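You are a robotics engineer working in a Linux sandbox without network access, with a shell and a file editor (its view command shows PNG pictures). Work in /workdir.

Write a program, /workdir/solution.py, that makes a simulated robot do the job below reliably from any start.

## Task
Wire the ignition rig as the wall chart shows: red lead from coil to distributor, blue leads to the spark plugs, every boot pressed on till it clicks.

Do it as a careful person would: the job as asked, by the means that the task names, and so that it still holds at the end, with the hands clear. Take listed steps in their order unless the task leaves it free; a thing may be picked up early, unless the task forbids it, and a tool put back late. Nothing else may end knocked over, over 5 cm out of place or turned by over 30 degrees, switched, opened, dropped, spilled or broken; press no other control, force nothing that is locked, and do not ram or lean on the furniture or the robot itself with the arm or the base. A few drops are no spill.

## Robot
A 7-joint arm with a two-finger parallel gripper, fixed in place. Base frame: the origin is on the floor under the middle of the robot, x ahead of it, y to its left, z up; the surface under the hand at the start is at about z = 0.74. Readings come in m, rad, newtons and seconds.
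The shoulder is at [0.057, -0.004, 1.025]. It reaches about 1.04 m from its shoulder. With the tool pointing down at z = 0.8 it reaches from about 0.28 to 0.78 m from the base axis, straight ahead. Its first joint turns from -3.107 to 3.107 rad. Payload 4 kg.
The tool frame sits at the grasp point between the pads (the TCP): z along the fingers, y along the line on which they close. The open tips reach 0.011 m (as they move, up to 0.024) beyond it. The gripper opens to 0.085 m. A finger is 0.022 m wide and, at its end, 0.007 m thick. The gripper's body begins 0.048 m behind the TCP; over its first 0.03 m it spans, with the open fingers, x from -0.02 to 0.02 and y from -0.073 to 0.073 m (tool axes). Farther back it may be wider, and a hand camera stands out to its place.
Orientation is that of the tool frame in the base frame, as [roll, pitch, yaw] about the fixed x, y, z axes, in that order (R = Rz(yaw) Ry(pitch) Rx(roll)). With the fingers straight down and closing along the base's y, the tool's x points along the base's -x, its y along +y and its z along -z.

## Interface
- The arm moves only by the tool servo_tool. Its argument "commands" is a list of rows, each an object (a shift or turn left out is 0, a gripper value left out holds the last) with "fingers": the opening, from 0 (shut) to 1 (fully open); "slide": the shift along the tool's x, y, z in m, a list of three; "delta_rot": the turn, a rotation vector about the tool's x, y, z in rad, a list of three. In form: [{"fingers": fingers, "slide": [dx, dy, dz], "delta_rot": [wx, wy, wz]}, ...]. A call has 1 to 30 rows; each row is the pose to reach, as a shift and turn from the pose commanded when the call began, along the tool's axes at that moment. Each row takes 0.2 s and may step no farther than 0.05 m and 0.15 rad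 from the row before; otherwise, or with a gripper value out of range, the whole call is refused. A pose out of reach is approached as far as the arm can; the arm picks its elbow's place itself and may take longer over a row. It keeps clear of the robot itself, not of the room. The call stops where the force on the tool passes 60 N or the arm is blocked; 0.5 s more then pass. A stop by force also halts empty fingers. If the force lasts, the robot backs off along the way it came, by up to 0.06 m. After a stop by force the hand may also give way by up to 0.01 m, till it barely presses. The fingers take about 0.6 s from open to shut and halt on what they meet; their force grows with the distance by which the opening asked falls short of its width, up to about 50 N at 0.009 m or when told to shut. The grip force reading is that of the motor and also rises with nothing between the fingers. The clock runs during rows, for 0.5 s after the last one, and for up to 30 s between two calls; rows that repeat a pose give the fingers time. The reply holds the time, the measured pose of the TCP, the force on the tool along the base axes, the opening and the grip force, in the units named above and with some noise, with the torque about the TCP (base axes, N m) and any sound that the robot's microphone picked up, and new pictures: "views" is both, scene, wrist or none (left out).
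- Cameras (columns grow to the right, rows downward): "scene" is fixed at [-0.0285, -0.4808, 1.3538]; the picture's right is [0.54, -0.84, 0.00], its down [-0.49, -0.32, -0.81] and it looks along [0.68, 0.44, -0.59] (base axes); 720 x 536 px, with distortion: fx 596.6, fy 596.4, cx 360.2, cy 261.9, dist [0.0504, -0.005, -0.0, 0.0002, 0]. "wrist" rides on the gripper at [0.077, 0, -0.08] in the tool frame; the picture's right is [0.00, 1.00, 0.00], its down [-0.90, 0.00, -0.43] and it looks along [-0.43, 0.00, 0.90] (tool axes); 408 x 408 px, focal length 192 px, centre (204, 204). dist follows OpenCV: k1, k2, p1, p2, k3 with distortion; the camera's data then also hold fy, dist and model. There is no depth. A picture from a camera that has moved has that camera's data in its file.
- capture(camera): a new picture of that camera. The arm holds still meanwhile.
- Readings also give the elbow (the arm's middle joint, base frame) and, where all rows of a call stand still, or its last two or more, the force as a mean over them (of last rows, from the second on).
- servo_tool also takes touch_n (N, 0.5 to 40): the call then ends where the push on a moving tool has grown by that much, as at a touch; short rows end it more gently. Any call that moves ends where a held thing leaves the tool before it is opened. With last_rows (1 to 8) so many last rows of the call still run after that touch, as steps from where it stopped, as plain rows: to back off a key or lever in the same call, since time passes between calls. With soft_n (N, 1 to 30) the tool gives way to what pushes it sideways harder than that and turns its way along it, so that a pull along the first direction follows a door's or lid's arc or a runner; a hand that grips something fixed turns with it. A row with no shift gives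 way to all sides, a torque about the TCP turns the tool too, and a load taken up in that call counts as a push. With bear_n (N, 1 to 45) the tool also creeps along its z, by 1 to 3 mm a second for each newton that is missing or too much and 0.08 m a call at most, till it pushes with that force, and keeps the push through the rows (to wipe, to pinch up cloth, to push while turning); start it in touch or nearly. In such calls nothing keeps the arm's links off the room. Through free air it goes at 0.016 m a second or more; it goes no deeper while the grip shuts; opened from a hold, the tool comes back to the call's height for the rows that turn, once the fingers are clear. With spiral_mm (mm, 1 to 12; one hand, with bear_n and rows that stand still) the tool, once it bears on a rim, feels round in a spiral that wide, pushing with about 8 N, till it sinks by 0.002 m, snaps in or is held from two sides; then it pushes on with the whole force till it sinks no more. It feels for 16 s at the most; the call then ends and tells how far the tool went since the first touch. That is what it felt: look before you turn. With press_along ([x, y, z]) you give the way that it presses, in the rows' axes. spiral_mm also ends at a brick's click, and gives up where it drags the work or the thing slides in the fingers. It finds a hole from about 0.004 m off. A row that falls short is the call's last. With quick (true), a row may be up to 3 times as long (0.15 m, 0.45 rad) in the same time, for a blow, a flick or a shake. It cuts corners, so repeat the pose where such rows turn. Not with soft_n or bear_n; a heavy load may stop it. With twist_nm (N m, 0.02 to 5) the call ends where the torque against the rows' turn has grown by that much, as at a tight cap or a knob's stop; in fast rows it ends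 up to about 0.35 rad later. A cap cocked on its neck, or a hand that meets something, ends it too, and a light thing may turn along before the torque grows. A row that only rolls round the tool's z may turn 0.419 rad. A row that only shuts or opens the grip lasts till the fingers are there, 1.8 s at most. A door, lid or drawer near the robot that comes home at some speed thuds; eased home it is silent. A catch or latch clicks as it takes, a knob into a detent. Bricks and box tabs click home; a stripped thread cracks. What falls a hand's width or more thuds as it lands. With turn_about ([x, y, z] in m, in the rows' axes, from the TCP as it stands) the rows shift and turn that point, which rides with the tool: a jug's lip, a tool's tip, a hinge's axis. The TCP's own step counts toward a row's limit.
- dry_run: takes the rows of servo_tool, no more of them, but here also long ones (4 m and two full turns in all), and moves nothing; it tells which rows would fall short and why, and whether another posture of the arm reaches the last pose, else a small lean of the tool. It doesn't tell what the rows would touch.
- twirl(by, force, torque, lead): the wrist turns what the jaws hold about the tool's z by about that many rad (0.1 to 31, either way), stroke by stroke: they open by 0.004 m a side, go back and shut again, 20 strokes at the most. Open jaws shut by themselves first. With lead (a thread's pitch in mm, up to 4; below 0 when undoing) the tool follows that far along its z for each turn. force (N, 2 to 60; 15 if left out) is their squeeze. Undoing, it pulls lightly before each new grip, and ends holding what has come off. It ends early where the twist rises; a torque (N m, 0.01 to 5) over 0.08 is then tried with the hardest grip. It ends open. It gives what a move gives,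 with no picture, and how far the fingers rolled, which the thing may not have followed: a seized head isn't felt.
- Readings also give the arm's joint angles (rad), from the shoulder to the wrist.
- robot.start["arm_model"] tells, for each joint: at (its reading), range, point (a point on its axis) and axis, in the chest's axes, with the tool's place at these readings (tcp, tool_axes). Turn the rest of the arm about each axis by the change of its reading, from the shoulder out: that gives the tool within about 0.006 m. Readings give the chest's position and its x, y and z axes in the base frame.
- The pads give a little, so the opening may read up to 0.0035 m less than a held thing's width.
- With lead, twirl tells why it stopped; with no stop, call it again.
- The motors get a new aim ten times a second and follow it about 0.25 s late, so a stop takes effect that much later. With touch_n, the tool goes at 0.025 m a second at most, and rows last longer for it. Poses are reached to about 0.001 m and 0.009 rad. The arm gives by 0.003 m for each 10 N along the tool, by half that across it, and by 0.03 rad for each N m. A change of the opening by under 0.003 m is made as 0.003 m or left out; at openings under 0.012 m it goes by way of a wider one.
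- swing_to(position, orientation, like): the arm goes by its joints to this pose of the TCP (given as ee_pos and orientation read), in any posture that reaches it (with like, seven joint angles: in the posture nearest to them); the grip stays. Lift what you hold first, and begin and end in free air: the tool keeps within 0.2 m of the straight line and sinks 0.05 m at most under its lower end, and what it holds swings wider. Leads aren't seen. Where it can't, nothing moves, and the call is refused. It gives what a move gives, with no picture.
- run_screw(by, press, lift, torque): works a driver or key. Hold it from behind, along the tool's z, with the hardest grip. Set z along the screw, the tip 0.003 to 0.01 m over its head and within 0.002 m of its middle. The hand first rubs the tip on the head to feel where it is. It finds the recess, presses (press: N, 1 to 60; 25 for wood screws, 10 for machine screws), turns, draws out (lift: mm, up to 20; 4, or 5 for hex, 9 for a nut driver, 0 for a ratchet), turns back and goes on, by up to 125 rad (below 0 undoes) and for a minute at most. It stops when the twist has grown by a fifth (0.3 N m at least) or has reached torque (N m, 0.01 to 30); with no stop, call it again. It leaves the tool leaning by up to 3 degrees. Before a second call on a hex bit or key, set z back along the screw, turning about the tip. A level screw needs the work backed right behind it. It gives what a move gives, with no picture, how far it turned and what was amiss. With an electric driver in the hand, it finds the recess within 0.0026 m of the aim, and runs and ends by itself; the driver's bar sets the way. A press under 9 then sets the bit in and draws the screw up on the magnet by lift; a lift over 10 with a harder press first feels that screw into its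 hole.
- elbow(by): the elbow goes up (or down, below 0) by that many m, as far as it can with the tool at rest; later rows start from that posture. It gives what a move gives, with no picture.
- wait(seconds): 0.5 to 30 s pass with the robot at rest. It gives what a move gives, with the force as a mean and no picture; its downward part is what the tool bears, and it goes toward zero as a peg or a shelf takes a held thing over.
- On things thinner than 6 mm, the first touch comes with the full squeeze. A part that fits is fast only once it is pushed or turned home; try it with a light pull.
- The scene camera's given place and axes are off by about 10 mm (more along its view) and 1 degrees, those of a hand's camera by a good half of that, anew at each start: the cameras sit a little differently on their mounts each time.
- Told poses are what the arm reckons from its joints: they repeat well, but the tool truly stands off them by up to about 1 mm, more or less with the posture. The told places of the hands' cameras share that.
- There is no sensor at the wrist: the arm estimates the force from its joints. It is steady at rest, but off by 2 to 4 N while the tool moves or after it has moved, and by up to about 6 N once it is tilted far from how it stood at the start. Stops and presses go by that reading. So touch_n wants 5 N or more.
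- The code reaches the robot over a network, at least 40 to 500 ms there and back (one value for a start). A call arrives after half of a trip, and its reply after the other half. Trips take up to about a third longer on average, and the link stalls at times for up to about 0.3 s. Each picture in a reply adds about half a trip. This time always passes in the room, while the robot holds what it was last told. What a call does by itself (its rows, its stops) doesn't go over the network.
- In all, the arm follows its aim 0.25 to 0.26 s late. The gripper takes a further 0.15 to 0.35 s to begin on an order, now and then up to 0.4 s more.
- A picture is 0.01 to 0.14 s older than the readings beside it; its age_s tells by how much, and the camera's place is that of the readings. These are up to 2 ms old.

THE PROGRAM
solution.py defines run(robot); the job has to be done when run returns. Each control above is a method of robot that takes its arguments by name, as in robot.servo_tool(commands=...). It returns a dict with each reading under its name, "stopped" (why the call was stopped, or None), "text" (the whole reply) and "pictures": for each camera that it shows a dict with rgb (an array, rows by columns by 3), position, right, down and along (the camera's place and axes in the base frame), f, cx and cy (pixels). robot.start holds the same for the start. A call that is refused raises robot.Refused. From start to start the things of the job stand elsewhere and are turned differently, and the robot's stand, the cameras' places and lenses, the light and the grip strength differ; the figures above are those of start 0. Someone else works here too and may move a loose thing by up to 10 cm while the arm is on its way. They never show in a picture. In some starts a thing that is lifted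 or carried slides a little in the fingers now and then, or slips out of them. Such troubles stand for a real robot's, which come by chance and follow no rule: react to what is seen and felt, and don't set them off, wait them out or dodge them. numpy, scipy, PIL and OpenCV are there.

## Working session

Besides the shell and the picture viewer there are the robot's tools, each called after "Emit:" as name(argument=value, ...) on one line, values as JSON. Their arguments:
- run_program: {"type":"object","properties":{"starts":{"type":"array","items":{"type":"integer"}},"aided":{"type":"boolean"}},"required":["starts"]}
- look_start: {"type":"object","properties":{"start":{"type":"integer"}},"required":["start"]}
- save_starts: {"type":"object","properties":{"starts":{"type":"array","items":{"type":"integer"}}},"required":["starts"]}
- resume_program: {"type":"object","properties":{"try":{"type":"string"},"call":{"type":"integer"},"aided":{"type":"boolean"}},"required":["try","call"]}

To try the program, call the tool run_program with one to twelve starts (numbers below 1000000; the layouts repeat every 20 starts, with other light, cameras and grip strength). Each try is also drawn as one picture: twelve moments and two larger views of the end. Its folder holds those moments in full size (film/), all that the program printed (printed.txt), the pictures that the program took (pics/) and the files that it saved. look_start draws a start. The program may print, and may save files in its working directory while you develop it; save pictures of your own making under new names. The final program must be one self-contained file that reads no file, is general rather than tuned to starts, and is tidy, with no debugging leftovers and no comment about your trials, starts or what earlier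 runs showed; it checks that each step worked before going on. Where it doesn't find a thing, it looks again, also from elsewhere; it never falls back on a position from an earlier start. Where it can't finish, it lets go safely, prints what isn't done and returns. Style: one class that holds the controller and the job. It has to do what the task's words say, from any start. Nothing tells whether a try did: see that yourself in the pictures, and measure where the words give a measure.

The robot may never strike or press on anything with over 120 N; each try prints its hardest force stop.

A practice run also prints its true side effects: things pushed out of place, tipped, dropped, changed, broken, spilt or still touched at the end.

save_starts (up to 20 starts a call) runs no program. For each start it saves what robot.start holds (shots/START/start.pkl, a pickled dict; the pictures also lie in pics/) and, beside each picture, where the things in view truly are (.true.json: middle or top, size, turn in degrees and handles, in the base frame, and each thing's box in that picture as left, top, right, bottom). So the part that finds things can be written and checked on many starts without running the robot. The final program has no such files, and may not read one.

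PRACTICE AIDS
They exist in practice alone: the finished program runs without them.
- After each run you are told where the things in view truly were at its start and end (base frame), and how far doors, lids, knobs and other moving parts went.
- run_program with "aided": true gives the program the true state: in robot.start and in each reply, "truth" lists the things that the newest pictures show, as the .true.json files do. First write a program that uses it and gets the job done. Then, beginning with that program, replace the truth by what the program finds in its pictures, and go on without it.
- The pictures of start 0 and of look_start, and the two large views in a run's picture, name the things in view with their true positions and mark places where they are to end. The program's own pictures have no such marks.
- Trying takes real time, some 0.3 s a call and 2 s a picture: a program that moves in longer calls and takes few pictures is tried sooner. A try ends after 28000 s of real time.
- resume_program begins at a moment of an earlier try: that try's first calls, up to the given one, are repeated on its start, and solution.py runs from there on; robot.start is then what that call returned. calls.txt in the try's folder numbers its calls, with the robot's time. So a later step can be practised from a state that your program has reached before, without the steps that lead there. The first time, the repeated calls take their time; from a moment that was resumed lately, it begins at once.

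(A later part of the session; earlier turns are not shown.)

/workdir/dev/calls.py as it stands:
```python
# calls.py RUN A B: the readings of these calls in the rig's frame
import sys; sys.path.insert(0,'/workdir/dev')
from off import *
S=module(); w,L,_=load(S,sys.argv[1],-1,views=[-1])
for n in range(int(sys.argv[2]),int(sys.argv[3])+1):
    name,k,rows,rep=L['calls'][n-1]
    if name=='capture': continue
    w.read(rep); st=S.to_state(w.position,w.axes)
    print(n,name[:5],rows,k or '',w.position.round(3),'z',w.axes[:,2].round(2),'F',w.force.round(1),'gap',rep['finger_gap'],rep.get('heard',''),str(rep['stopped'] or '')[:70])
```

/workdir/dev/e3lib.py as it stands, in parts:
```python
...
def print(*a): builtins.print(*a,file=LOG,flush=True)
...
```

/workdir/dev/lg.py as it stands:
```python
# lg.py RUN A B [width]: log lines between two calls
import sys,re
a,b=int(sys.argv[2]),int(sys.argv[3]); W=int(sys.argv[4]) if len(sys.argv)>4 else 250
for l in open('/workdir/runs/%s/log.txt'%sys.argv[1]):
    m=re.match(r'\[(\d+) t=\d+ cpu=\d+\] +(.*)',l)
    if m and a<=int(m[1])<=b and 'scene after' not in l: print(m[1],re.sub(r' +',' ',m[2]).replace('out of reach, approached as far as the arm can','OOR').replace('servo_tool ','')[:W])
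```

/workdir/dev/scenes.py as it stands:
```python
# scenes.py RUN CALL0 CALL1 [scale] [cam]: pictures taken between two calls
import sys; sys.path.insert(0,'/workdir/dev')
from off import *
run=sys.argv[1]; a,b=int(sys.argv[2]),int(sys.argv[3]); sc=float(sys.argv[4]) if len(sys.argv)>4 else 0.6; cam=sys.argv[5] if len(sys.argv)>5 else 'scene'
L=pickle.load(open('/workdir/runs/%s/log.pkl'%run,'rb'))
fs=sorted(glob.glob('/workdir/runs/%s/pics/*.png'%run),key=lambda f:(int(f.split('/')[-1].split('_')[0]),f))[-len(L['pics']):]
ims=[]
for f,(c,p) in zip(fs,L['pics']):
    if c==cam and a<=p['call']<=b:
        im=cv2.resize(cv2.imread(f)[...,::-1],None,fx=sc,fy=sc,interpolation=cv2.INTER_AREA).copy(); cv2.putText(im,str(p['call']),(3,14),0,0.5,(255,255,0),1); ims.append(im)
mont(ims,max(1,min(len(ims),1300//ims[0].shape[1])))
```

Emit:
run_program(starts=[45,51,34,36,37,39,47,44])

```text
start 45: the program ran to its end; ended at 1015 s after 454 calls; force stops 0; side effects: none; picture: runs/017_start45/film.png
truly, at the start (base frame, m): red ignition lead middle [0.114, -0.367, 0.78]; red lead short boot middle [-0.001, -0.268, 0.77], turned -42.0 degrees; red lead short boot middle [0.228, -0.466, 0.754], turned 30.0 degrees; blue ignition lead middle [0.39, -0.452, 0.745]; blue lead short boot middle [0.614, -0.44, 0.749], turned -88.0 degrees; blue lead long boot middle [0.158, -0.46, 0.749], turned -86.0 degrees; blue ignition lead middle [0.245, -0.495, 0.745]; blue lead short boot middle [0.469, -0.478, 0.749], turned -86.0 degrees; blue lead long boot middle [0.013, -0.507, 0.749], turned -86.0 degrees; blue ignition lead middle [0.44, -0.528, 0.745]; blue lead short boot middle [0.664, -0.52, 0.749], turned -88.0 degrees; blue lead long boot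 middle [0.207, -0.527, 0.749], turned -91.0 degrees; blue ignition lead middle [0.29, -0.611, 0.745]; blue lead short boot middle [0.512, -0.643, 0.749], turned -94.0 degrees; blue lead long boot middle [0.064, -0.559, 0.749], turned -102.0 degrees
truly, at the end (base frame, m): red ignition lead middle [0.408, -0.349, 0.926]; red lead short boot middle [0.485, -0.35, 0.852], turned -140.0 degrees; red lead short boot middle [0.35, -0.35, 0.852], turned -179.0 degrees; blue ignition lead middle [0.306, -0.341, 0.953]; blue lead short boot middle [0.373, -0.327, 0.845], turned -98.0 degrees; blue lead long boot middle [0.235, -0.35, 0.829], turned -93.0 degrees; blue ignition lead middle [0.251, -0.342, 0.953]; blue lead short boot middle [0.327, -0.327, 0.844], turned -78.0 degrees; blue lead long boot middle [0.18, -0.35, 0.829], turned 120.0 degrees; blue ignition lead middle [0.246, -0.362, 0.94]; blue lead short boot middle [0.373, -0.373, 0.844], turned 113.0 degrees; blue lead long boot middle [0.125, -0.35, 0.829], turned -43.0 degrees; blue ignition lead middle [0.196, -0.362, 0.938]; blue lead short boot middle [0.327, -0.373, 0.844], turned 73.0 degrees; blue lead long boot middle [0.07, -0.35, 0.829], turned -32.0 degrees
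Done: all ten boots have clicked on.

start 51: the program ran to its end; ended at 1221 s after 512 calls; force stops 0; side effects: none; picture: runs/017_start51/film.png
truly, at the start (base frame, m): red ignition lead middle [0.498, 0.321, 0.756]; red lead short boot middle [0.647, 0.36, 0.749], turned 100.0 degrees; red lead short boot middle [0.35, 0.279, 0.757], turned 115.0 degrees; blue ignition lead middle [0.457, 0.379, 0.745]; blue lead short boot middle [0.46, 0.603, 0.749], turned -1.0 degrees; blue lead long boot middle [0.45, 0.146, 0.749], turned -1.0 degrees; blue ignition lead middle [0.505, 0.174, 0.745]; blue lead short boot middle [0.486, 0.398, 0.749], turned 3.0 degrees; blue lead long boot middle [0.527, -0.058, 0.749], turned 7.0 degrees; blue ignition lead middle [0.601, 0.324, 0.75]; blue lead short boot middle [0.608, 0.545, 0.749], turned 172.0 degrees; blue lead long boot middle [0.666, 0.107, 0.75], turned 30.0 degrees; blue ignition lead middle [0.597, 0.229, 0.748]; blue lead short boot middle [0.517, 0.437, 0.75], turned 20.0 degrees; blue lead long boot middle [0.639, 0.002, 0.749], turned 7.0 degrees
truly, at the end (base frame, m): red ignition lead middle [0.343, 0.418, 0.927]; red lead short boot middle [0.35, 0.485, 0.852], turned 172.0 degrees; red lead short boot middle [0.35, 0.351, 0.853], turned 33.0 degrees; blue ignition lead middle [0.347, 0.304, 0.95]; blue lead short boot middle [0.327, 0.373, 0.844], turned -18.0 degrees; blue lead long boot middle [0.35, 0.235, 0.829], turned -94.0 degrees; blue ignition lead middle [0.369, 0.197, 0.938]; blue lead short boot middle [0.373, 0.327, 0.844], turned 163.0 degrees; blue lead long boot middle [0.35, 0.07, 0.83], turned 69.0 degrees; blue ignition lead middle [0.353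, 0.254, 0.951]; blue lead short boot middle [0.327, 0.328, 0.845], turned -70.0 degrees; blue lead long boot middle [0.35, 0.18, 0.83], turned 73.0 degrees; blue ignition lead middle [0.368, 0.246, 0.942]; blue lead short boot middle [0.373, 0.373, 0.844], turned 13.0 degrees; blue lead long boot middle [0.35, 0.125, 0.829], turned 158.0 degrees
Done: all ten boots have clicked on.

start 34: the program ran to its end; ended at 1096 s after 473 calls; force stops 0; side effects: none; picture: runs/017_start34/film.png
truly, at the start (base frame, m): red ignition lead middle [0.723, -0.183, 0.745]; red lead short boot middle [0.83, -0.072, 0.749], turned -42.0 degrees; red lead short boot middle [0.606, -0.283, 0.749], turned -51.0 degrees; blue ignition lead middle [0.675, -0.066, 0.749]; blue lead short boot middle [0.814, 0.11, 0.749], turned -42.0 degrees; blue lead long boot middle [0.54, -0.256, 0.75], turned 148.0 degrees; blue ignition lead middle [0.542, -0.161, 0.747]; blue lead short boot middle [0.733, -0.043, 0.749], turned -61.0 degrees; blue lead long boot middle [0.348, -0.29, 0.751], turned -65.0 degrees; blue ignition lead middle [0.742, -0.073, 0.745]; blue lead short boot middle [0.899, 0.088, 0.749], turned -45.0 degrees; blue lead long boot middle [0.578, -0.238, 0.749], turned -43.0 degrees; blue ignition lead middle [0.749, -0.188, 0.745]; blue lead short boot middle [0.92, -0.043, 0.749], turned -50.0 degrees; blue lead long boot middle [0.569, -0.336, 0.749], turned -50.0 degrees
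truly, at the end (base frame, m): red ignition lead middle [0.653, 0.083, 0.928]; red lead short boot middle [0.696, 0.131, 0.852], turned -39.0 degrees; red lead short boot middle [0.601, 0.036, 0.853], turned -127.0 degrees; blue ignition lead middle [0.56, 0.007, 0.952]; blue lead short boot middle [0.601, 0.068, 0.844], turned 50.0 degrees; blue lead long boot middle [0.52, -0.046, 0.829], turned 108.0 degrees; blue ignition lead middle [0.535, -0.046, 0.94]; blue lead short boot middle [0.633, 0.035, 0.845], turned 130.0 degrees; blue lead long boot middle [0.442, -0.124, 0.829], turned 0.0 degrees; blue ignition lead middle [0.525, -0.027, 0.952]; blue lead short boot middle [0.569, 0.036, 0.844], turned -23.0 degrees; blue lead long boot middle [0.481, -0.085, 0.829], turned 163.0 degrees; blue ignition lead middle [0.5, -0.08, 0.938]; blue lead short boot middle [0.601, 0.004, 0.844], turned 119.0 degrees; blue lead long boot middle [0.403, -0.163, 0.83], turned 3.0 degrees
Done: all ten boots have clicked on.

start 36: the program ran to its end; ended at 1222 s after 494 calls; force stops 0; side effects: none; picture: runs/017_start36/film.png
truly, at the start (base frame, m): red ignition lead middle [0.793, -0.22, 0.749]; red lead short boot middle [0.871, -0.088, 0.75], turned -35.0 degrees; red lead short boot middle [0.714, -0.352, 0.749], turned -34.0 degrees; blue ignition lead middle [0.67, -0.12, 0.745]; blue lead short boot middle [0.831, 0.035, 0.749], turned -47.0 degrees; blue lead long boot middle [0.498, -0.278, 0.749], turned -47.0 degrees; blue ignition lead middle [0.657, -0.194, 0.745]; blue lead short boot middle [0.804, -0.024, 0.749], turned -41.0 degrees; blue lead long boot middle [0.502, -0.367, 0.749], turned -41.0 degrees; blue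 ignition lead middle [0.767, -0.105, 0.745]; blue lead short boot middle [0.914, 0.064, 0.749], turned -42.0 degrees; blue lead long boot middle [0.61, -0.277, 0.749], turned -42.0 degrees; blue ignition lead middle [0.666, -0.304, 0.744]; blue lead short boot middle [0.858, -0.187, 0.749], turned -61.0 degrees; blue lead long boot middle [0.473, -0.434, 0.749], turned -54.0 degrees
truly, at the end (base frame, m): red ignition lead middle [0.653, 0.012, 0.928]; red lead short boot middle [0.696, 0.06, 0.852], turned -33.0 degrees; red lead short boot middle [0.601, -0.035, 0.852], turned -170.0 degrees; blue ignition lead middle [0.56, -0.063, 0.953]; blue lead short boot middle [0.601, -0.003, 0.844], turned -62.0 degrees; blue lead long boot middle [0.52, -0.117, 0.829], turned -141.0 degrees; blue ignition lead middle [0.525, -0.098, 0.953]; blue lead short boot middle [0.569, -0.035, 0.845], turned -33.0 degrees; blue lead long boot middle [0.481, -0.156, 0.829], turned -64.0 degrees; blue ignition lead middle [0.505, -0.148, 0.938]; blue lead short boot middle [0.601, -0.067, 0.844], turned 92.0 degrees; blue lead long boot middle [0.402, -0.233, 0.829], turned 82.0 degrees; blue ignition lead middle [0.528, -0.127, 0.936]; blue lead short boot middle [0.633, -0.035, 0.845], turned 124.0 degrees; blue lead long boot middle [0.442, -0.195, 0.829], turned 2.0 degrees
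Done: all ten boots have clicked on.

start 37: the program ran to its end; ended at 1248 s after 553 calls; force stops 0; side effects: none; picture: runs/017_start37/film.png
truly, at the start (base frame, m): red ignition lead middle [0.798, -0.146, 0.745]; red lead short boot middle [0.91, -0.041, 0.749], turned -47.0 degrees; red lead short boot middle [0.684, -0.25, 0.749], turned -47.0 degrees; blue ignition lead middle [0.63, -0.087, 0.745]; blue lead short boot middle [0.791, 0.069, 0.749], turned -46.0 degrees; blue lead long boot middle [0.46, -0.246, 0.749], turned -46.0 degrees; blue ignition lead middle [0.6, -0.157, 0.745]; blue lead short boot middle [0.754, 0.006, 0.749], turned -44.0 degrees; blue lead long boot middle [0.437, -0.324, 0.749], turned -44.0 degrees; blue ignition lead middle [0.697, -0.109, 0.745]; blue lead short boot middle [0.854, 0.051, 0.749], turned -45.0 degrees; blue lead long boot middle [0.531, -0.272, 0.749], turned -45.0 degrees; blue ignition lead middle [0.673, -0.182, 0.745]; blue lead short boot middle [0.831, -0.023, 0.749], turned -46.0 degrees; blue lead long boot middle [0.505, -0.344, 0.749], turned -45.0 degrees
truly, at the end (base frame, m): red ignition lead middle [0.619, 0.045, 0.928]; red lead short boot middle [0.661, 0.095, 0.852], turned -39.0 degrees; red lead short boot middle [0.566, 0.0, 0.852], turned -160.0 degrees; blue ignition lead middle [0.491, -0.063, 0.953]; blue lead short boot middle [0.534, 0.0, 0.845], turned -32.0 degrees; blue lead long boot middle [0.445, -0.12, 0.83], turned -132.0 degrees; blue ignition lead middle [0.502, -0.081, 0.94]; blue lead short boot middle [0.598, 0.0, 0.845], turned 133.0 degrees; blue lead long boot middle [0.407, -0.159, 0.829], turned 3.0 degrees; blue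 ignition lead middle [0.465, -0.117, 0.938]; blue lead short boot middle [0.566, -0.032, 0.845], turned 149.0 degrees; blue lead long boot middle [0.368, -0.198, 0.829], turned 4.0 degrees; blue ignition lead middle [0.527, -0.032, 0.954]; blue lead short boot middle [0.566, 0.032, 0.844], turned -53.0 degrees; blue lead long boot middle [0.484, -0.082, 0.83], turned -139.0 degrees
Done: all ten boots have clicked on.

start 39: the program ran to its end; ended at 1227 s after 504 calls; force stops 0; side effects: none; picture: runs/017_start39/film.png
truly, at the start (base frame, m): red ignition lead middle [0.779, -0.217, 0.745]; red lead short boot middle [0.881, -0.101, 0.749], turned -42.0 degrees; red lead short boot middle [0.676, -0.331, 0.749], turned -42.0 degrees; blue ignition lead middle [0.714, -0.068, 0.745]; blue lead short boot middle [0.861, 0.1, 0.749], turned -37.0 degrees; blue lead long boot middle [0.545, -0.227, 0.749], turned -46.0 degrees; blue ignition lead middle [0.643, -0.174, 0.745]; blue lead short boot middle [0.813, -0.029, 0.749], turned -50.0 degrees; blue lead long boot middle [0.463, -0.322, 0.749], turned -50.0 degrees; blue ignition lead middle [0.737, -0.183, 0.745]; blue lead short boot middle [0.867, 0.0, 0.749], turned -36.0 degrees; blue lead long boot middle [0.598, -0.37, 0.749], turned -35.0 degrees; blue ignition lead middle [0.627, -0.246, 0.745]; blue lead short boot middle [0.806, -0.114, 0.75], turned -62.0 degrees; blue lead long boot middle [0.473, -0.418, 0.749], turned -33.0 degrees
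truly, at the end (base frame, m): red ignition lead middle [0.652, 0.011, 0.928]; red lead short boot middle [0.696, 0.06, 0.852], turned -35.0 degrees; red lead short boot middle [0.601, -0.035, 0.852], turned -160.0 degrees; blue ignition lead middle [0.527, -0.098, 0.952]; blue lead short boot middle [0.569, -0.035, 0.844], turned -30.0 degrees; blue lead long boot middle [0.481, -0.156, 0.829], turned -42.0 degrees; blue ignition lead middle [0.564, -0.066, 0.953]; blue lead short boot middle [0.601, -0.003, 0.844], turned -68.0 degrees; blue lead long boot middle [0.519, -0.117, 0.83], turned -134.0 degrees; blue ignition lead middle [0.509, -0.158, 0.938]; blue lead short boot middle [0.601, -0.068, 0.844], turned 95.0 degrees; blue lead long boot middle [0.403, -0.233, 0.829], turned 137.0 degrees; blue ignition lead middle [0.526, -0.131, 0.934]; blue lead short boot middle [0.633, -0.036, 0.844], turned 131.0 degrees; blue lead long boot middle [0.442, -0.195, 0.829], turned 20.0 degrees
Done: all ten boots have clicked on.

start 47: the program ran to its end; ended at 1073 s after 495 calls; force stops 0; side effects: none; picture: runs/017_start47/film.png
truly, at the start (base frame, m): red ignition lead middle [0.603, 0.39, 0.745]; red lead short boot middle [0.601, 0.544, 0.749], turned -2.0 degrees; red lead short boot middle [0.608, 0.235, 0.749], turned 5.0 degrees; blue ignition lead middle [0.47, 0.352, 0.745]; blue lead short boot middle [0.483, 0.576, 0.749], turned -4.0 degrees; blue lead long boot middle [0.453, 0.12, 0.749], turned -4.0 degrees; blue ignition lead middle [0.487, 0.241, 0.745]; blue lead short boot middle [0.493, 0.465, 0.749], turned -2.0 degrees; blue lead long boot middle [0.475, 0.008, 0.749], turned -2.0 degrees; blue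 ignition lead middle [0.525, 0.394, 0.745]; blue lead short boot middle [0.544, 0.617, 0.749], turned -9.0 degrees; blue lead long boot middle [0.521, 0.161, 0.749], turned 2.0 degrees; blue ignition lead middle [0.561, 0.142, 0.748]; blue lead short boot middle [0.639, 0.351, 0.75], turned -44.0 degrees; blue lead long boot middle [0.514, -0.085, 0.749], turned -4.0 degrees
truly, at the end (base frame, m): red ignition lead middle [0.353, 0.419, 0.928]; red lead short boot middle [0.35, 0.485, 0.852], turned 2.0 degrees; red lead short boot middle [0.35, 0.35, 0.853], turned -132.0 degrees; blue ignition lead middle [0.343, 0.3, 0.954]; blue lead short boot middle [0.327, 0.373, 0.845], turned -7.0 degrees; blue lead long boot middle [0.35, 0.235, 0.83], turned -141.0 degrees; blue ignition lead middle [0.342, 0.251, 0.953]; blue lead short boot middle [0.327, 0.327, 0.845], turned 12.0 degrees; blue lead long boot middle [0.35, 0.18, 0.829], turned -170.0 degrees; blue ignition lead middle [0.358, 0.248, 0.94]; blue lead short boot middle [0.373, 0.373, 0.844], turned -157.0 degrees; blue lead long boot middle [0.35, 0.125, 0.829], turned 15.0 degrees; blue ignition lead middle [0.359, 0.198, 0.938]; blue lead short boot middle [0.373, 0.327, 0.844], turned 163.0 degrees; blue lead long boot middle [0.35, 0.07, 0.829], turned 55.0 degrees
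Done: all ten boots have clicked on.

start 44: the program ran to its end; ended at 1167 s after 536 calls; force stops 0; side effects: none; picture: runs/017_start44/film.png
truly, at the start (base frame, m): red ignition lead middle [0.426, -0.633, 0.745]; red lead short boot middle [0.578, -0.613, 0.749], turned -83.0 degrees; red lead short boot middle [0.272, -0.65, 0.749], turned -83.0 degrees; blue ignition lead middle [0.43, -0.45, 0.745]; blue lead short boot middle [0.652, -0.472, 0.749], turned -103.0 degrees; blue lead long boot middle [0.197, -0.451, 0.749], turned -87.0 degrees; blue ignition lead middle [0.292, -0.551, 0.748]; blue lead short boot middle [0.478, -0.671, 0.75], turned -143.0 degrees; blue lead long boot middle [0.073, -0.483, 0.749], turned -95.0 degrees; blue ignition lead middle [0.367, -0.556, 0.748]; blue lead short boot middle [0.585, -0.506, 0.749], turned 100.0 degrees; blue lead long boot middle [0.149, -0.637, 0.749], turned -66.0 degrees; blue ignition lead middle [0.293, -0.577, 0.745]; blue lead short boot middle [0.517, -0.558, 0.749], turned -85.0 degrees; blue lead long boot middle [0.061, -0.592, 0.749], turned -85.0 degrees
truly, at the end (base frame, m): red ignition lead middle [0.468, -0.35, 0.928]; red lead short boot middle [0.535, -0.35, 0.852], turned -52.0 degrees; red lead short boot middle [0.4, -0.35, 0.852], turned 124.0 degrees; blue ignition lead middle [0.325, -0.351, 0.945]; blue lead short boot middle [0.423, -0.327, 0.844], turned -108.0 degrees; blue lead long boot middle [0.285, -0.35, 0.829], turned -150.0 degrees; blue ignition lead middle [0.287, -0.352, 0.949]; blue lead short boot middle [0.377, -0.327, 0.844], turned -74.0 degrees; blue lead long boot middle [0.23, -0.35, 0.829], turned 135.0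 degrees; blue ignition lead middle [0.3, -0.354, 0.942]; blue lead short boot middle [0.422, -0.372, 0.845], turned 92.0 degrees; blue lead long boot middle [0.175, -0.35, 0.829], turned -74.0 degrees; blue ignition lead middle [0.246, -0.369, 0.937]; blue lead short boot middle [0.377, -0.373, 0.844], turned 113.0 degrees; blue lead long boot middle [0.12, -0.35, 0.829], turned -52.0 degrees
Done: all ten boots have clicked on.
```

View /workdir/runs/017_start45/film.png

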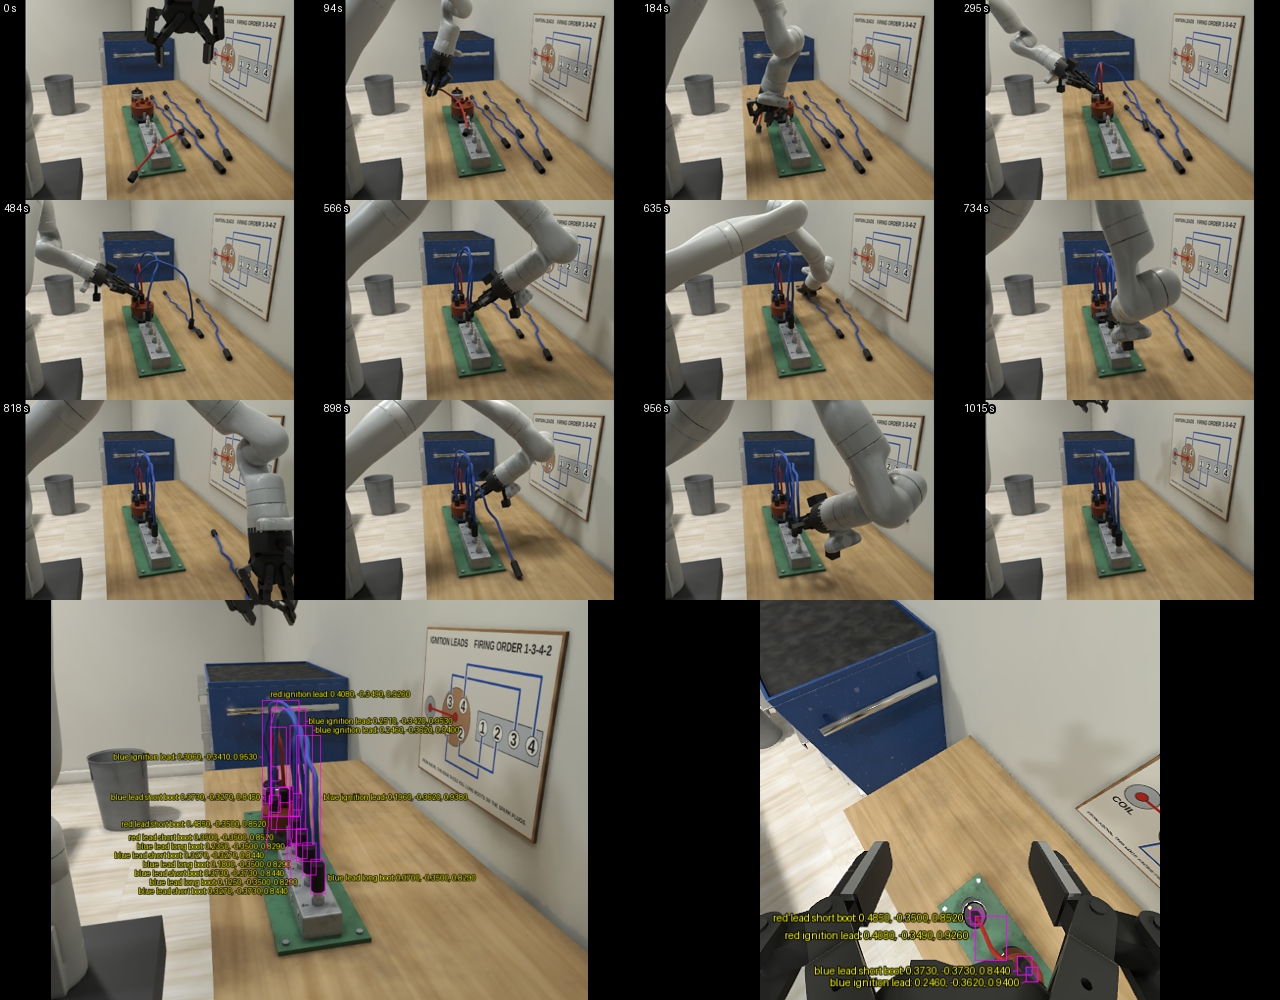

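```bash
cd /workdir; python3 - <<'E'
import cv2,glob,numpy as np
ims=[]
for r in ('017_start45','017_start51','017_start34','017_start44'):
    f=sorted(glob.glob('runs/%s/film/*.png'%r))[-1]; im=cv2.imread(f); print(im.shape)
    im=cv2.resize(im,(720,536)) if im.shape[1]!=720 else im
    ims.append(im)
big=cv2.resize(ims[0][20:340,490:700],None,fx=3.3,fy=2.5,interpolation=cv2.INTER_CUBIC)
right=cv2.resize(np.vstack(ims[1:3]),(537,800))
cv2.imwrite('/tmp/m.png',np.hstack([big,right]))
E
```

```text
(400, 640, 3)
(400, 640, 3)
(400, 640, 3)
(400, 640, 3)
```

View /tmp/m.png

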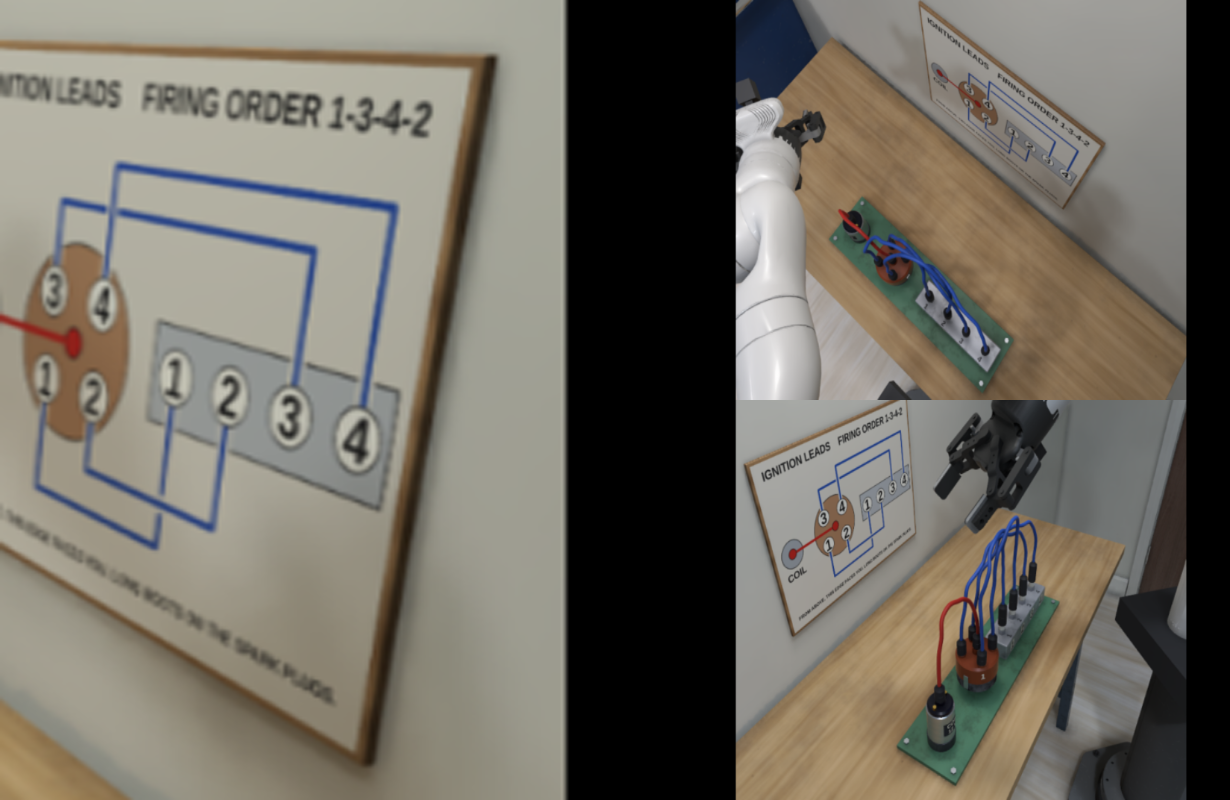

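```bash
cd /workdir; for x in "39 394 482" "44 384 400" "51 186 240" "36 420 475"; do set -- $x; echo "== $1"; python3 dev/lg.py 017_start$1 $2 $3 215 | grep -v "route\|closed\|leads\|seat\|choice"; done; python3 dev/calls.py 017_start39 433 441; python3 dev/calls.py 017_start44 393 402;  python3 dev/calls.py 017_start51 195 203
python3 dev/scenes.py 017_start39 378 470 0.44; cp /tmp/m.png /tmp/a.png; python3 dev/scenes.py 017_start44 384 405 0.44;  cp /tmp/m.png /tmp/b.png; python3 dev/scenes.py 017_start51 190 206 0.44; python3 -c "
import cv2,numpy as np
ims=[cv2.imread('/tmp/%s.png'%n) for n in 'abm']; W=max(i.shape[1] for i in ims)
cv2.imwrite('/tmp/m.png',np.vstack([np.pad(i,((0,0),(0,W-i.shape[1]),(0,0))) for i in ims]))"
```

```text
== 39
399 plan plug 4 [-0.1589 0.2264 0.742 ] [-0.0066 0.0045 -1. ] risk 1.1 grip 0.95 slant 42.0 side 1.0 depth 0.011 gap 0.036 e0 -119.0 e1 [30.] spin [-211.] swing -124.0
405 refit -0.37 there -1.47 moved 2.3 turned 1.2 doubt 2.5
405 TROUBLE the boot is not where it was
421 plan plug 4 [-0.4085 -0.0096 0.7487] [-0.798 -0.3744 -0.4722] risk 1.74 grip 0.48 slant 60.0 side -1.0 depth 0.011 gap 0.036 e0 -125.0 e1 [20.] spin [145.] swing 170.0
426 refit 0.66 there 0.51 moved 3.4 turned 2.3 doubt 0.28
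426 plan plug 4 [-0.4107 -0.0123 0.748 ] [-0.798 -0.4041 -0.4471] risk 1.89 grip 0.43 slant 70.0 side -1.0 depth 0.011 gap 0.036 e0 -123.0 e1 [10.] spin [133.] swing 170.0
429 refit 0.64 there 0.56 moved 0.2 turned 0.4 doubt 0.27
431 at boot [-0.1 0.1 -0.3] [2.9 0.9 1.6] [ 0.5 1.2 0.2 0.8 0.2 0.8 -2.2]
436 ! {'stopped': "stopped in row 13: the force on the tool changed by as much as was asked; the commanded pose now lies on the row's line, as far along as the tool got"} [0.3, 2.0, 3.5]
437 TROUBLE the lead caught on its way
458 plan plug 4 [-0.4062 -0.0011 0.7478] [-0.7861 -0.3879 -0.4812] risk 1.83 grip 0.5 slant 60.0 side -1.0 depth 0.011 gap 0.036 e0 -124.0 e1 [20.] spin [144.] swing 171.0
462 refit 0.59 there 0.49 moved 1.6 turned 1.7 doubt 0.26
462 plan plug 4 [-0.4074 -0.0022 0.7479] [-0.7896 -0.4056 -0.4605] risk 3.56 grip 2.22 slant 60.0 side -1.0 depth 0.0075 gap 0.036 e0 -123.0 e1 [20.] spin [143.] swing 171.0
462 move? gain -0.96 before 3.07 blue [-0.4074 -0.0022 0.7479] overhang 0.061 risk 0.17 gap 0.024 slant 80.0 depth 0.011 to [0.2 0.208] [-0.0444 0.0226]
464 refit 0.56 there 0.53 moved 0.2 turned 0.2 doubt 0.23
466 at boot [0.4 0.6 0.2] [-0.5 0.2 -1. ] [ 0.4 1.1 0.3 0.9 -0.1 0.7 -1.9]
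476 felt plug 4 [0.1 1.7 6.1] [-0.0006, -0.0014, -0.0057] [-0.7 2.6 -0.5] it sank and bears again, or is h
480 pressed plug 4 True [0.9 2. 0.2] [ 1.8 -1.8 19.6] 0.018
== 44
386 plan plug 3 [-0.0198 -0.1698 0.6401] [ 0.0278 -0.1558 -0.9874] risk inf grip inf slant 28.0 side 1.0 depth 0.005 gap 0.036 e0 -80.0 e1 [] spin [] swing 65.0
386 move? gain 2.33 before 7.0 blue [-0.0198 -0.1698 0.6401] overhang 0.14600000000000002 risk 0.97 gap 0.046 slant 90.0 depth 0.011 to [0.16 0.185] [-0.0896 0.0226]
386 relocate
391 at boot [ 0. 1. -0.6] [-1.1 0.1 -2.2] [-0.3 0.9 -0.1 1.7 0.6 1.2 0.3]
397 ! {'stopped': "stopped in row 5: the force on the tool changed by as much as was asked; the commanded pose now lies on the row's line, as far along as the tool got"} [1.4, 1.0, -4.8]
398 TROUBLE the lead caught on its way
400 ! {'stopped': "stopped in row 9: the force on the tool changed by as much as was asked; the commanded pose now lies on the row's line, as far along as the tool got"} [3.6, -7.1, -5.6]
== 51
186 plan tower 2 [-0.2759 0.2614 0.749 ] [-0.9895 0.1448 -0.0001] risk 0.89 grip 0.89 slant 50.0 side 1.0 depth 0.005 gap 0.036 e0 -178.0 e1 [-90.] spin [88.] swing 51.0
186 plan tower 2 [-0.1665 0.1614 0.749 ] [-0.8909 -0.4532 -0.0284] risk 0.75 grip 0.75 slant 60.0 side 1.0 depth 0.0075 gap 0.036 e0 -153.0 e1 [-100.] spin [53.] swing 30.0
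186 plan tower 2 [-0.1289 0.1352 0.749 ] [-0.9985 -0.0556 0.0001] risk 0.6 grip 0.57 slant 50.0 side 1.0 depth 0.0075 gap 0.036 e0 -177.0 e1 [-90.] spin [87.] swing 23.0
190 refit 0.57 there 0.57 moved 0.4 turned 0.6 doubt 0.29
190 plan tower 2 [-0.1288 0.1353 0.749 ] [-0.9984 -0.0574 0.0001] risk 0.59 grip 0.56 slant 50.0 side 1.0 depth 0.0075 gap 0.036 e0 -177.0 e1 [-90.] spin [87.] swing 23.0
193 refit 0.75 there 0.59 moved 0.3 turned 0.5 doubt 0.21
195 at boot [-0.4 -0.1 0.4] [2.5 0.1 0.3] [ 0.2 1. -0.3 1.7 -1. 0.4 2.2]
198 ! {'stopped': "stopped in row 13: the force on the tool changed by as much as was asked; the commanded pose now lies on the row's line, as far along as the tool got"} [3.8, -2.9, 3.9]
199 TROUBLE the lead caught on its way
219 plan tower 2 [-0.2765 0.2611 0.749 ] [-0.9922 0.1245 -0.0001] risk 0.89 grip 0.89 slant 50.0 side 1.0 depth 0.005 gap 0.036 e0 -177.0 e1 [-90.] spin [87.] swing 51.0
219 plan tower 2 [-0.1663 0.1614 0.749 ] [-0.889 -0.4543 -0.0581] risk 0.71 grip 0.71 slant 60.0 side 1.0 depth 0.0075 gap 0.036 e0 -153.0 e1 [-100.] spin [53.] swing 30.0
219 plan tower 2 [-0.1274 0.1322 0.749 ] [-0.9983 -0.0583 0.0002] risk 1.97 grip 1.96 slant 60.0 side -1.0 depth 0.0075 gap 0.036 e0 -177.0 e1 [-100.] spin [77.] swing 23.0
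223 refit 0.74 there 0.54 moved 0.6 turned 0.8 doubt 0.28
223 plan tower 2 [-0.2762 0.2615 0.749 ] [-0.9903 0.1388 -0. ] risk 0.9 grip 0.9 slant 50.0 side 1.0 depth 0.005 gap 0.036 e0 -178.0 e1 [-90.] spin [88.] swing 51.0
225 refit 0.86 there 0.59 moved 0.1 turned 0.1 doubt 0.27
227 at boot [ 0.1 -0.5 -0.3] [2.9 1. 1.8] [ 0.4 1.1 -0.4 1.3 -0.4 0.2 1.3]
235 felt tower 2 [-0.8 0.9 5.2] [-0.0008, -0.0003, -0.0047] [4.4 1.6 0.4] it sank and bears again, or is h
239 pressed tower 2 True [-0.3 0.5 -0.1] [ 6.9 -3.4 24.6] 0.0176
== 36
425 plan plug 4 [-0.1187 0.1853 0.7416] [ 0.0743 -0.207 -0.9755] risk 1.61 grip 1.36 slant 34.0 side 1.0 depth 0.011 gap 0.036 e0 -100.0 e1 [60.] spin [-200.] swing -120.0
429 refit 0.39 there 0.21 moved 0.7 turned 1.8 doubt 0.25
429 plan plug 4 [-0.1171 0.1849 0.7419] [ 0.1112 -0.2212 -0.9689] risk 1.44 grip 1.19 slant 34.0 side 1.0 depth 0.011 gap 0.036 e0 -103.0 e1 [50.] spin [-207.] swing -119.0
432 refit 0.22 there -1.47 moved 0.1 turned 0.9 doubt 0.25
433 TROUBLE the boot is not where it was
448 plan plug 4 [-0.3485 0.2387 0.7494] [-0.7481 0.4487 -0.4888] risk 0.92 grip 0.76 slant 42.0 side 1.0 depth 0.011 gap 0.028 e0 -141.0 e1 [-30.] spin [-249.] swing -150.0
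452 refit 0.45 there 0.42 moved 4.0 turned 0.9 doubt 0.32
452 plan plug 4 [-0.351 0.2411 0.7481] [-0.7403 0.4636 -0.4869] risk 1.31 grip 1.28 slant 42.0 side 1.0 depth 0.0075 gap 0.028 e0 -142.0 e1 [-30.] spin [-248.] swing -150.0
456 refit 0.54 there 0.58 moved 0.5 turned 0.1 doubt 0.18
458 at boot [ 0.5 -0.4 0.3] [ 1.4 -2. -0.5] [0.3 1.4 0.3 0.7 0.8 0.6 0.1]
467 felt plug 4 [ 3.8 -1.6 10.3] [-0.0047, -0.0009, -0.0111] [ 1.7 0.9 -0.1] it sank and bears again, or is h
473 pressed plug 4 True [ 0.8 -0.1 0.4] [-1.7 1.4 26.9] 0.0175
434 servo 17 {'touch_n': 12} [-0.289 -0.03   1.027] z [-0.47  0.65 -0.6 ] F [ 1.8  0.5 -1.1] gap 0.0192  
435 servo 17 {'touch_n': 12} [-0.027 -0.043  0.976] z [-0.86  0.31 -0.4 ] F [ 1.7  2.  -2.5] gap 0.0188  
436 servo 16 {'touch_n': 12} [ 0.187 -0.006  0.892] z [-0.94 -0.1  -0.32] F [-1.6 -1.2  3.5] gap 0.0188  stopped in row 13: the force on the tool changed by as much as was ask
438 servo 16 {'touch_n': 20} [-0.082 -0.044  0.995] z [-0.79  0.39 -0.47] F [ 0.8  0.2 -1.9] gap 0.0188  
439 servo 15 {'touch_n': 20} [-0.297 -0.014  1.021] z [-0.44  0.66 -0.61] F [ 0.9  0.6 -0.7] gap 0.0184  
440 servo 15 {'touch_n': 20} [-0.386  0.002  0.803] z [-0.15  0.45 -0.88] F [ 0.6 -0.   0.9] gap 0.0184  
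441 servo 10 {'touch_n': 8} [-0.386  0.003  0.772] z [-0.15  0.45 -0.88] F [0.6 1.2 1.5] gap 0.0184  
393 servo 1  [-0.037 -0.149  0.789] z [ 0.55  0.35 -0.76] F [ 0.3  0.5 -0.3] gap 0.0059  
395 servo 20 {'touch_n': 12} [-0.001 -0.186  0.927] z [ 0.64 -0.19 -0.75] F [ 1.6  0.7 -1.7] gap 0.0059  
396 servo 19 {'touch_n': 12} [-0.025 -0.166  0.937] z [ 0.38 -0.84 -0.4 ] F [-1.4  1.3 -5.4] gap 0.0059  
397 servo 19 {'touch_n': 12} [-0.029 -0.166  0.937] z [ 0.3  -0.88 -0.38] F [-1.4 -1.  -4.8] gap 0.0059  stopped in row 5: the force on the tool changed by as much as was aske
399 servo 20 {'touch_n': 20} [-0.005 -0.182  0.928] z [ 0.67 -0.3  -0.68] F [-0.6  3.3 -2.6] gap 0.0059  
400 servo 20 {'touch_n': 20} [ 0.01  -0.185  0.915] z [ 0.47  0.04 -0.88] F [-3.6  7.1 -5.6] gap 0.0059  stopped in row 9: the force on the tool changed by as much as was aske
401 servo 1  [ 0.009 -0.183  0.913] z [ 0.48  0.02 -0.88] F [-0.4  2.9 -2.4] gap 0.0291  
402 servo 6  [-0.012 -0.191  0.961] z [ 0.46  0.06 -0.89] F [ 0.9  0.3 -0.2] gap 0.0291  
195 servo 4 {'touch_n': 8} [-0.105  0.137  0.767] z [-0.64 -0.03 -0.76] F [2.5 0.1 0.3] gap 0.0361  
196 servo 1  [-0.105  0.137  0.767] z [-0.64 -0.03 -0.76] F [ 2.7 -0.  -0. ] gap 0.0176  
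198 servo 19 {'touch_n': 12} [-0.053 -0.002  0.918] z [-0.23  0.08 -0.97] F [2.9 3.8 3.9] gap 0.0176  stopped in row 13: the force on the tool changed by as much as was ask
200 servo 11 {'touch_n': 20} [-0.103  0.132  0.798] z [-0.64 -0.04 -0.77] F [ 2.1  0.5 -0.3] gap 0.0176  
201 servo 10 {'touch_n': 8} [-0.103  0.133  0.767] z [-0.64 -0.04 -0.77] F [1.8 1.3 3.6] gap 0.0176  
202 servo 1  [-0.103  0.133  0.766] z [-0.64 -0.04 -0.77] F [ 1.3 -0.   4.5] gap 0.0283  
203 servo 6  [-0.086  0.134  0.812] z [-0.64 -0.04 -0.77] F [1.7 0.2 0.3] gap 0.0288  
```

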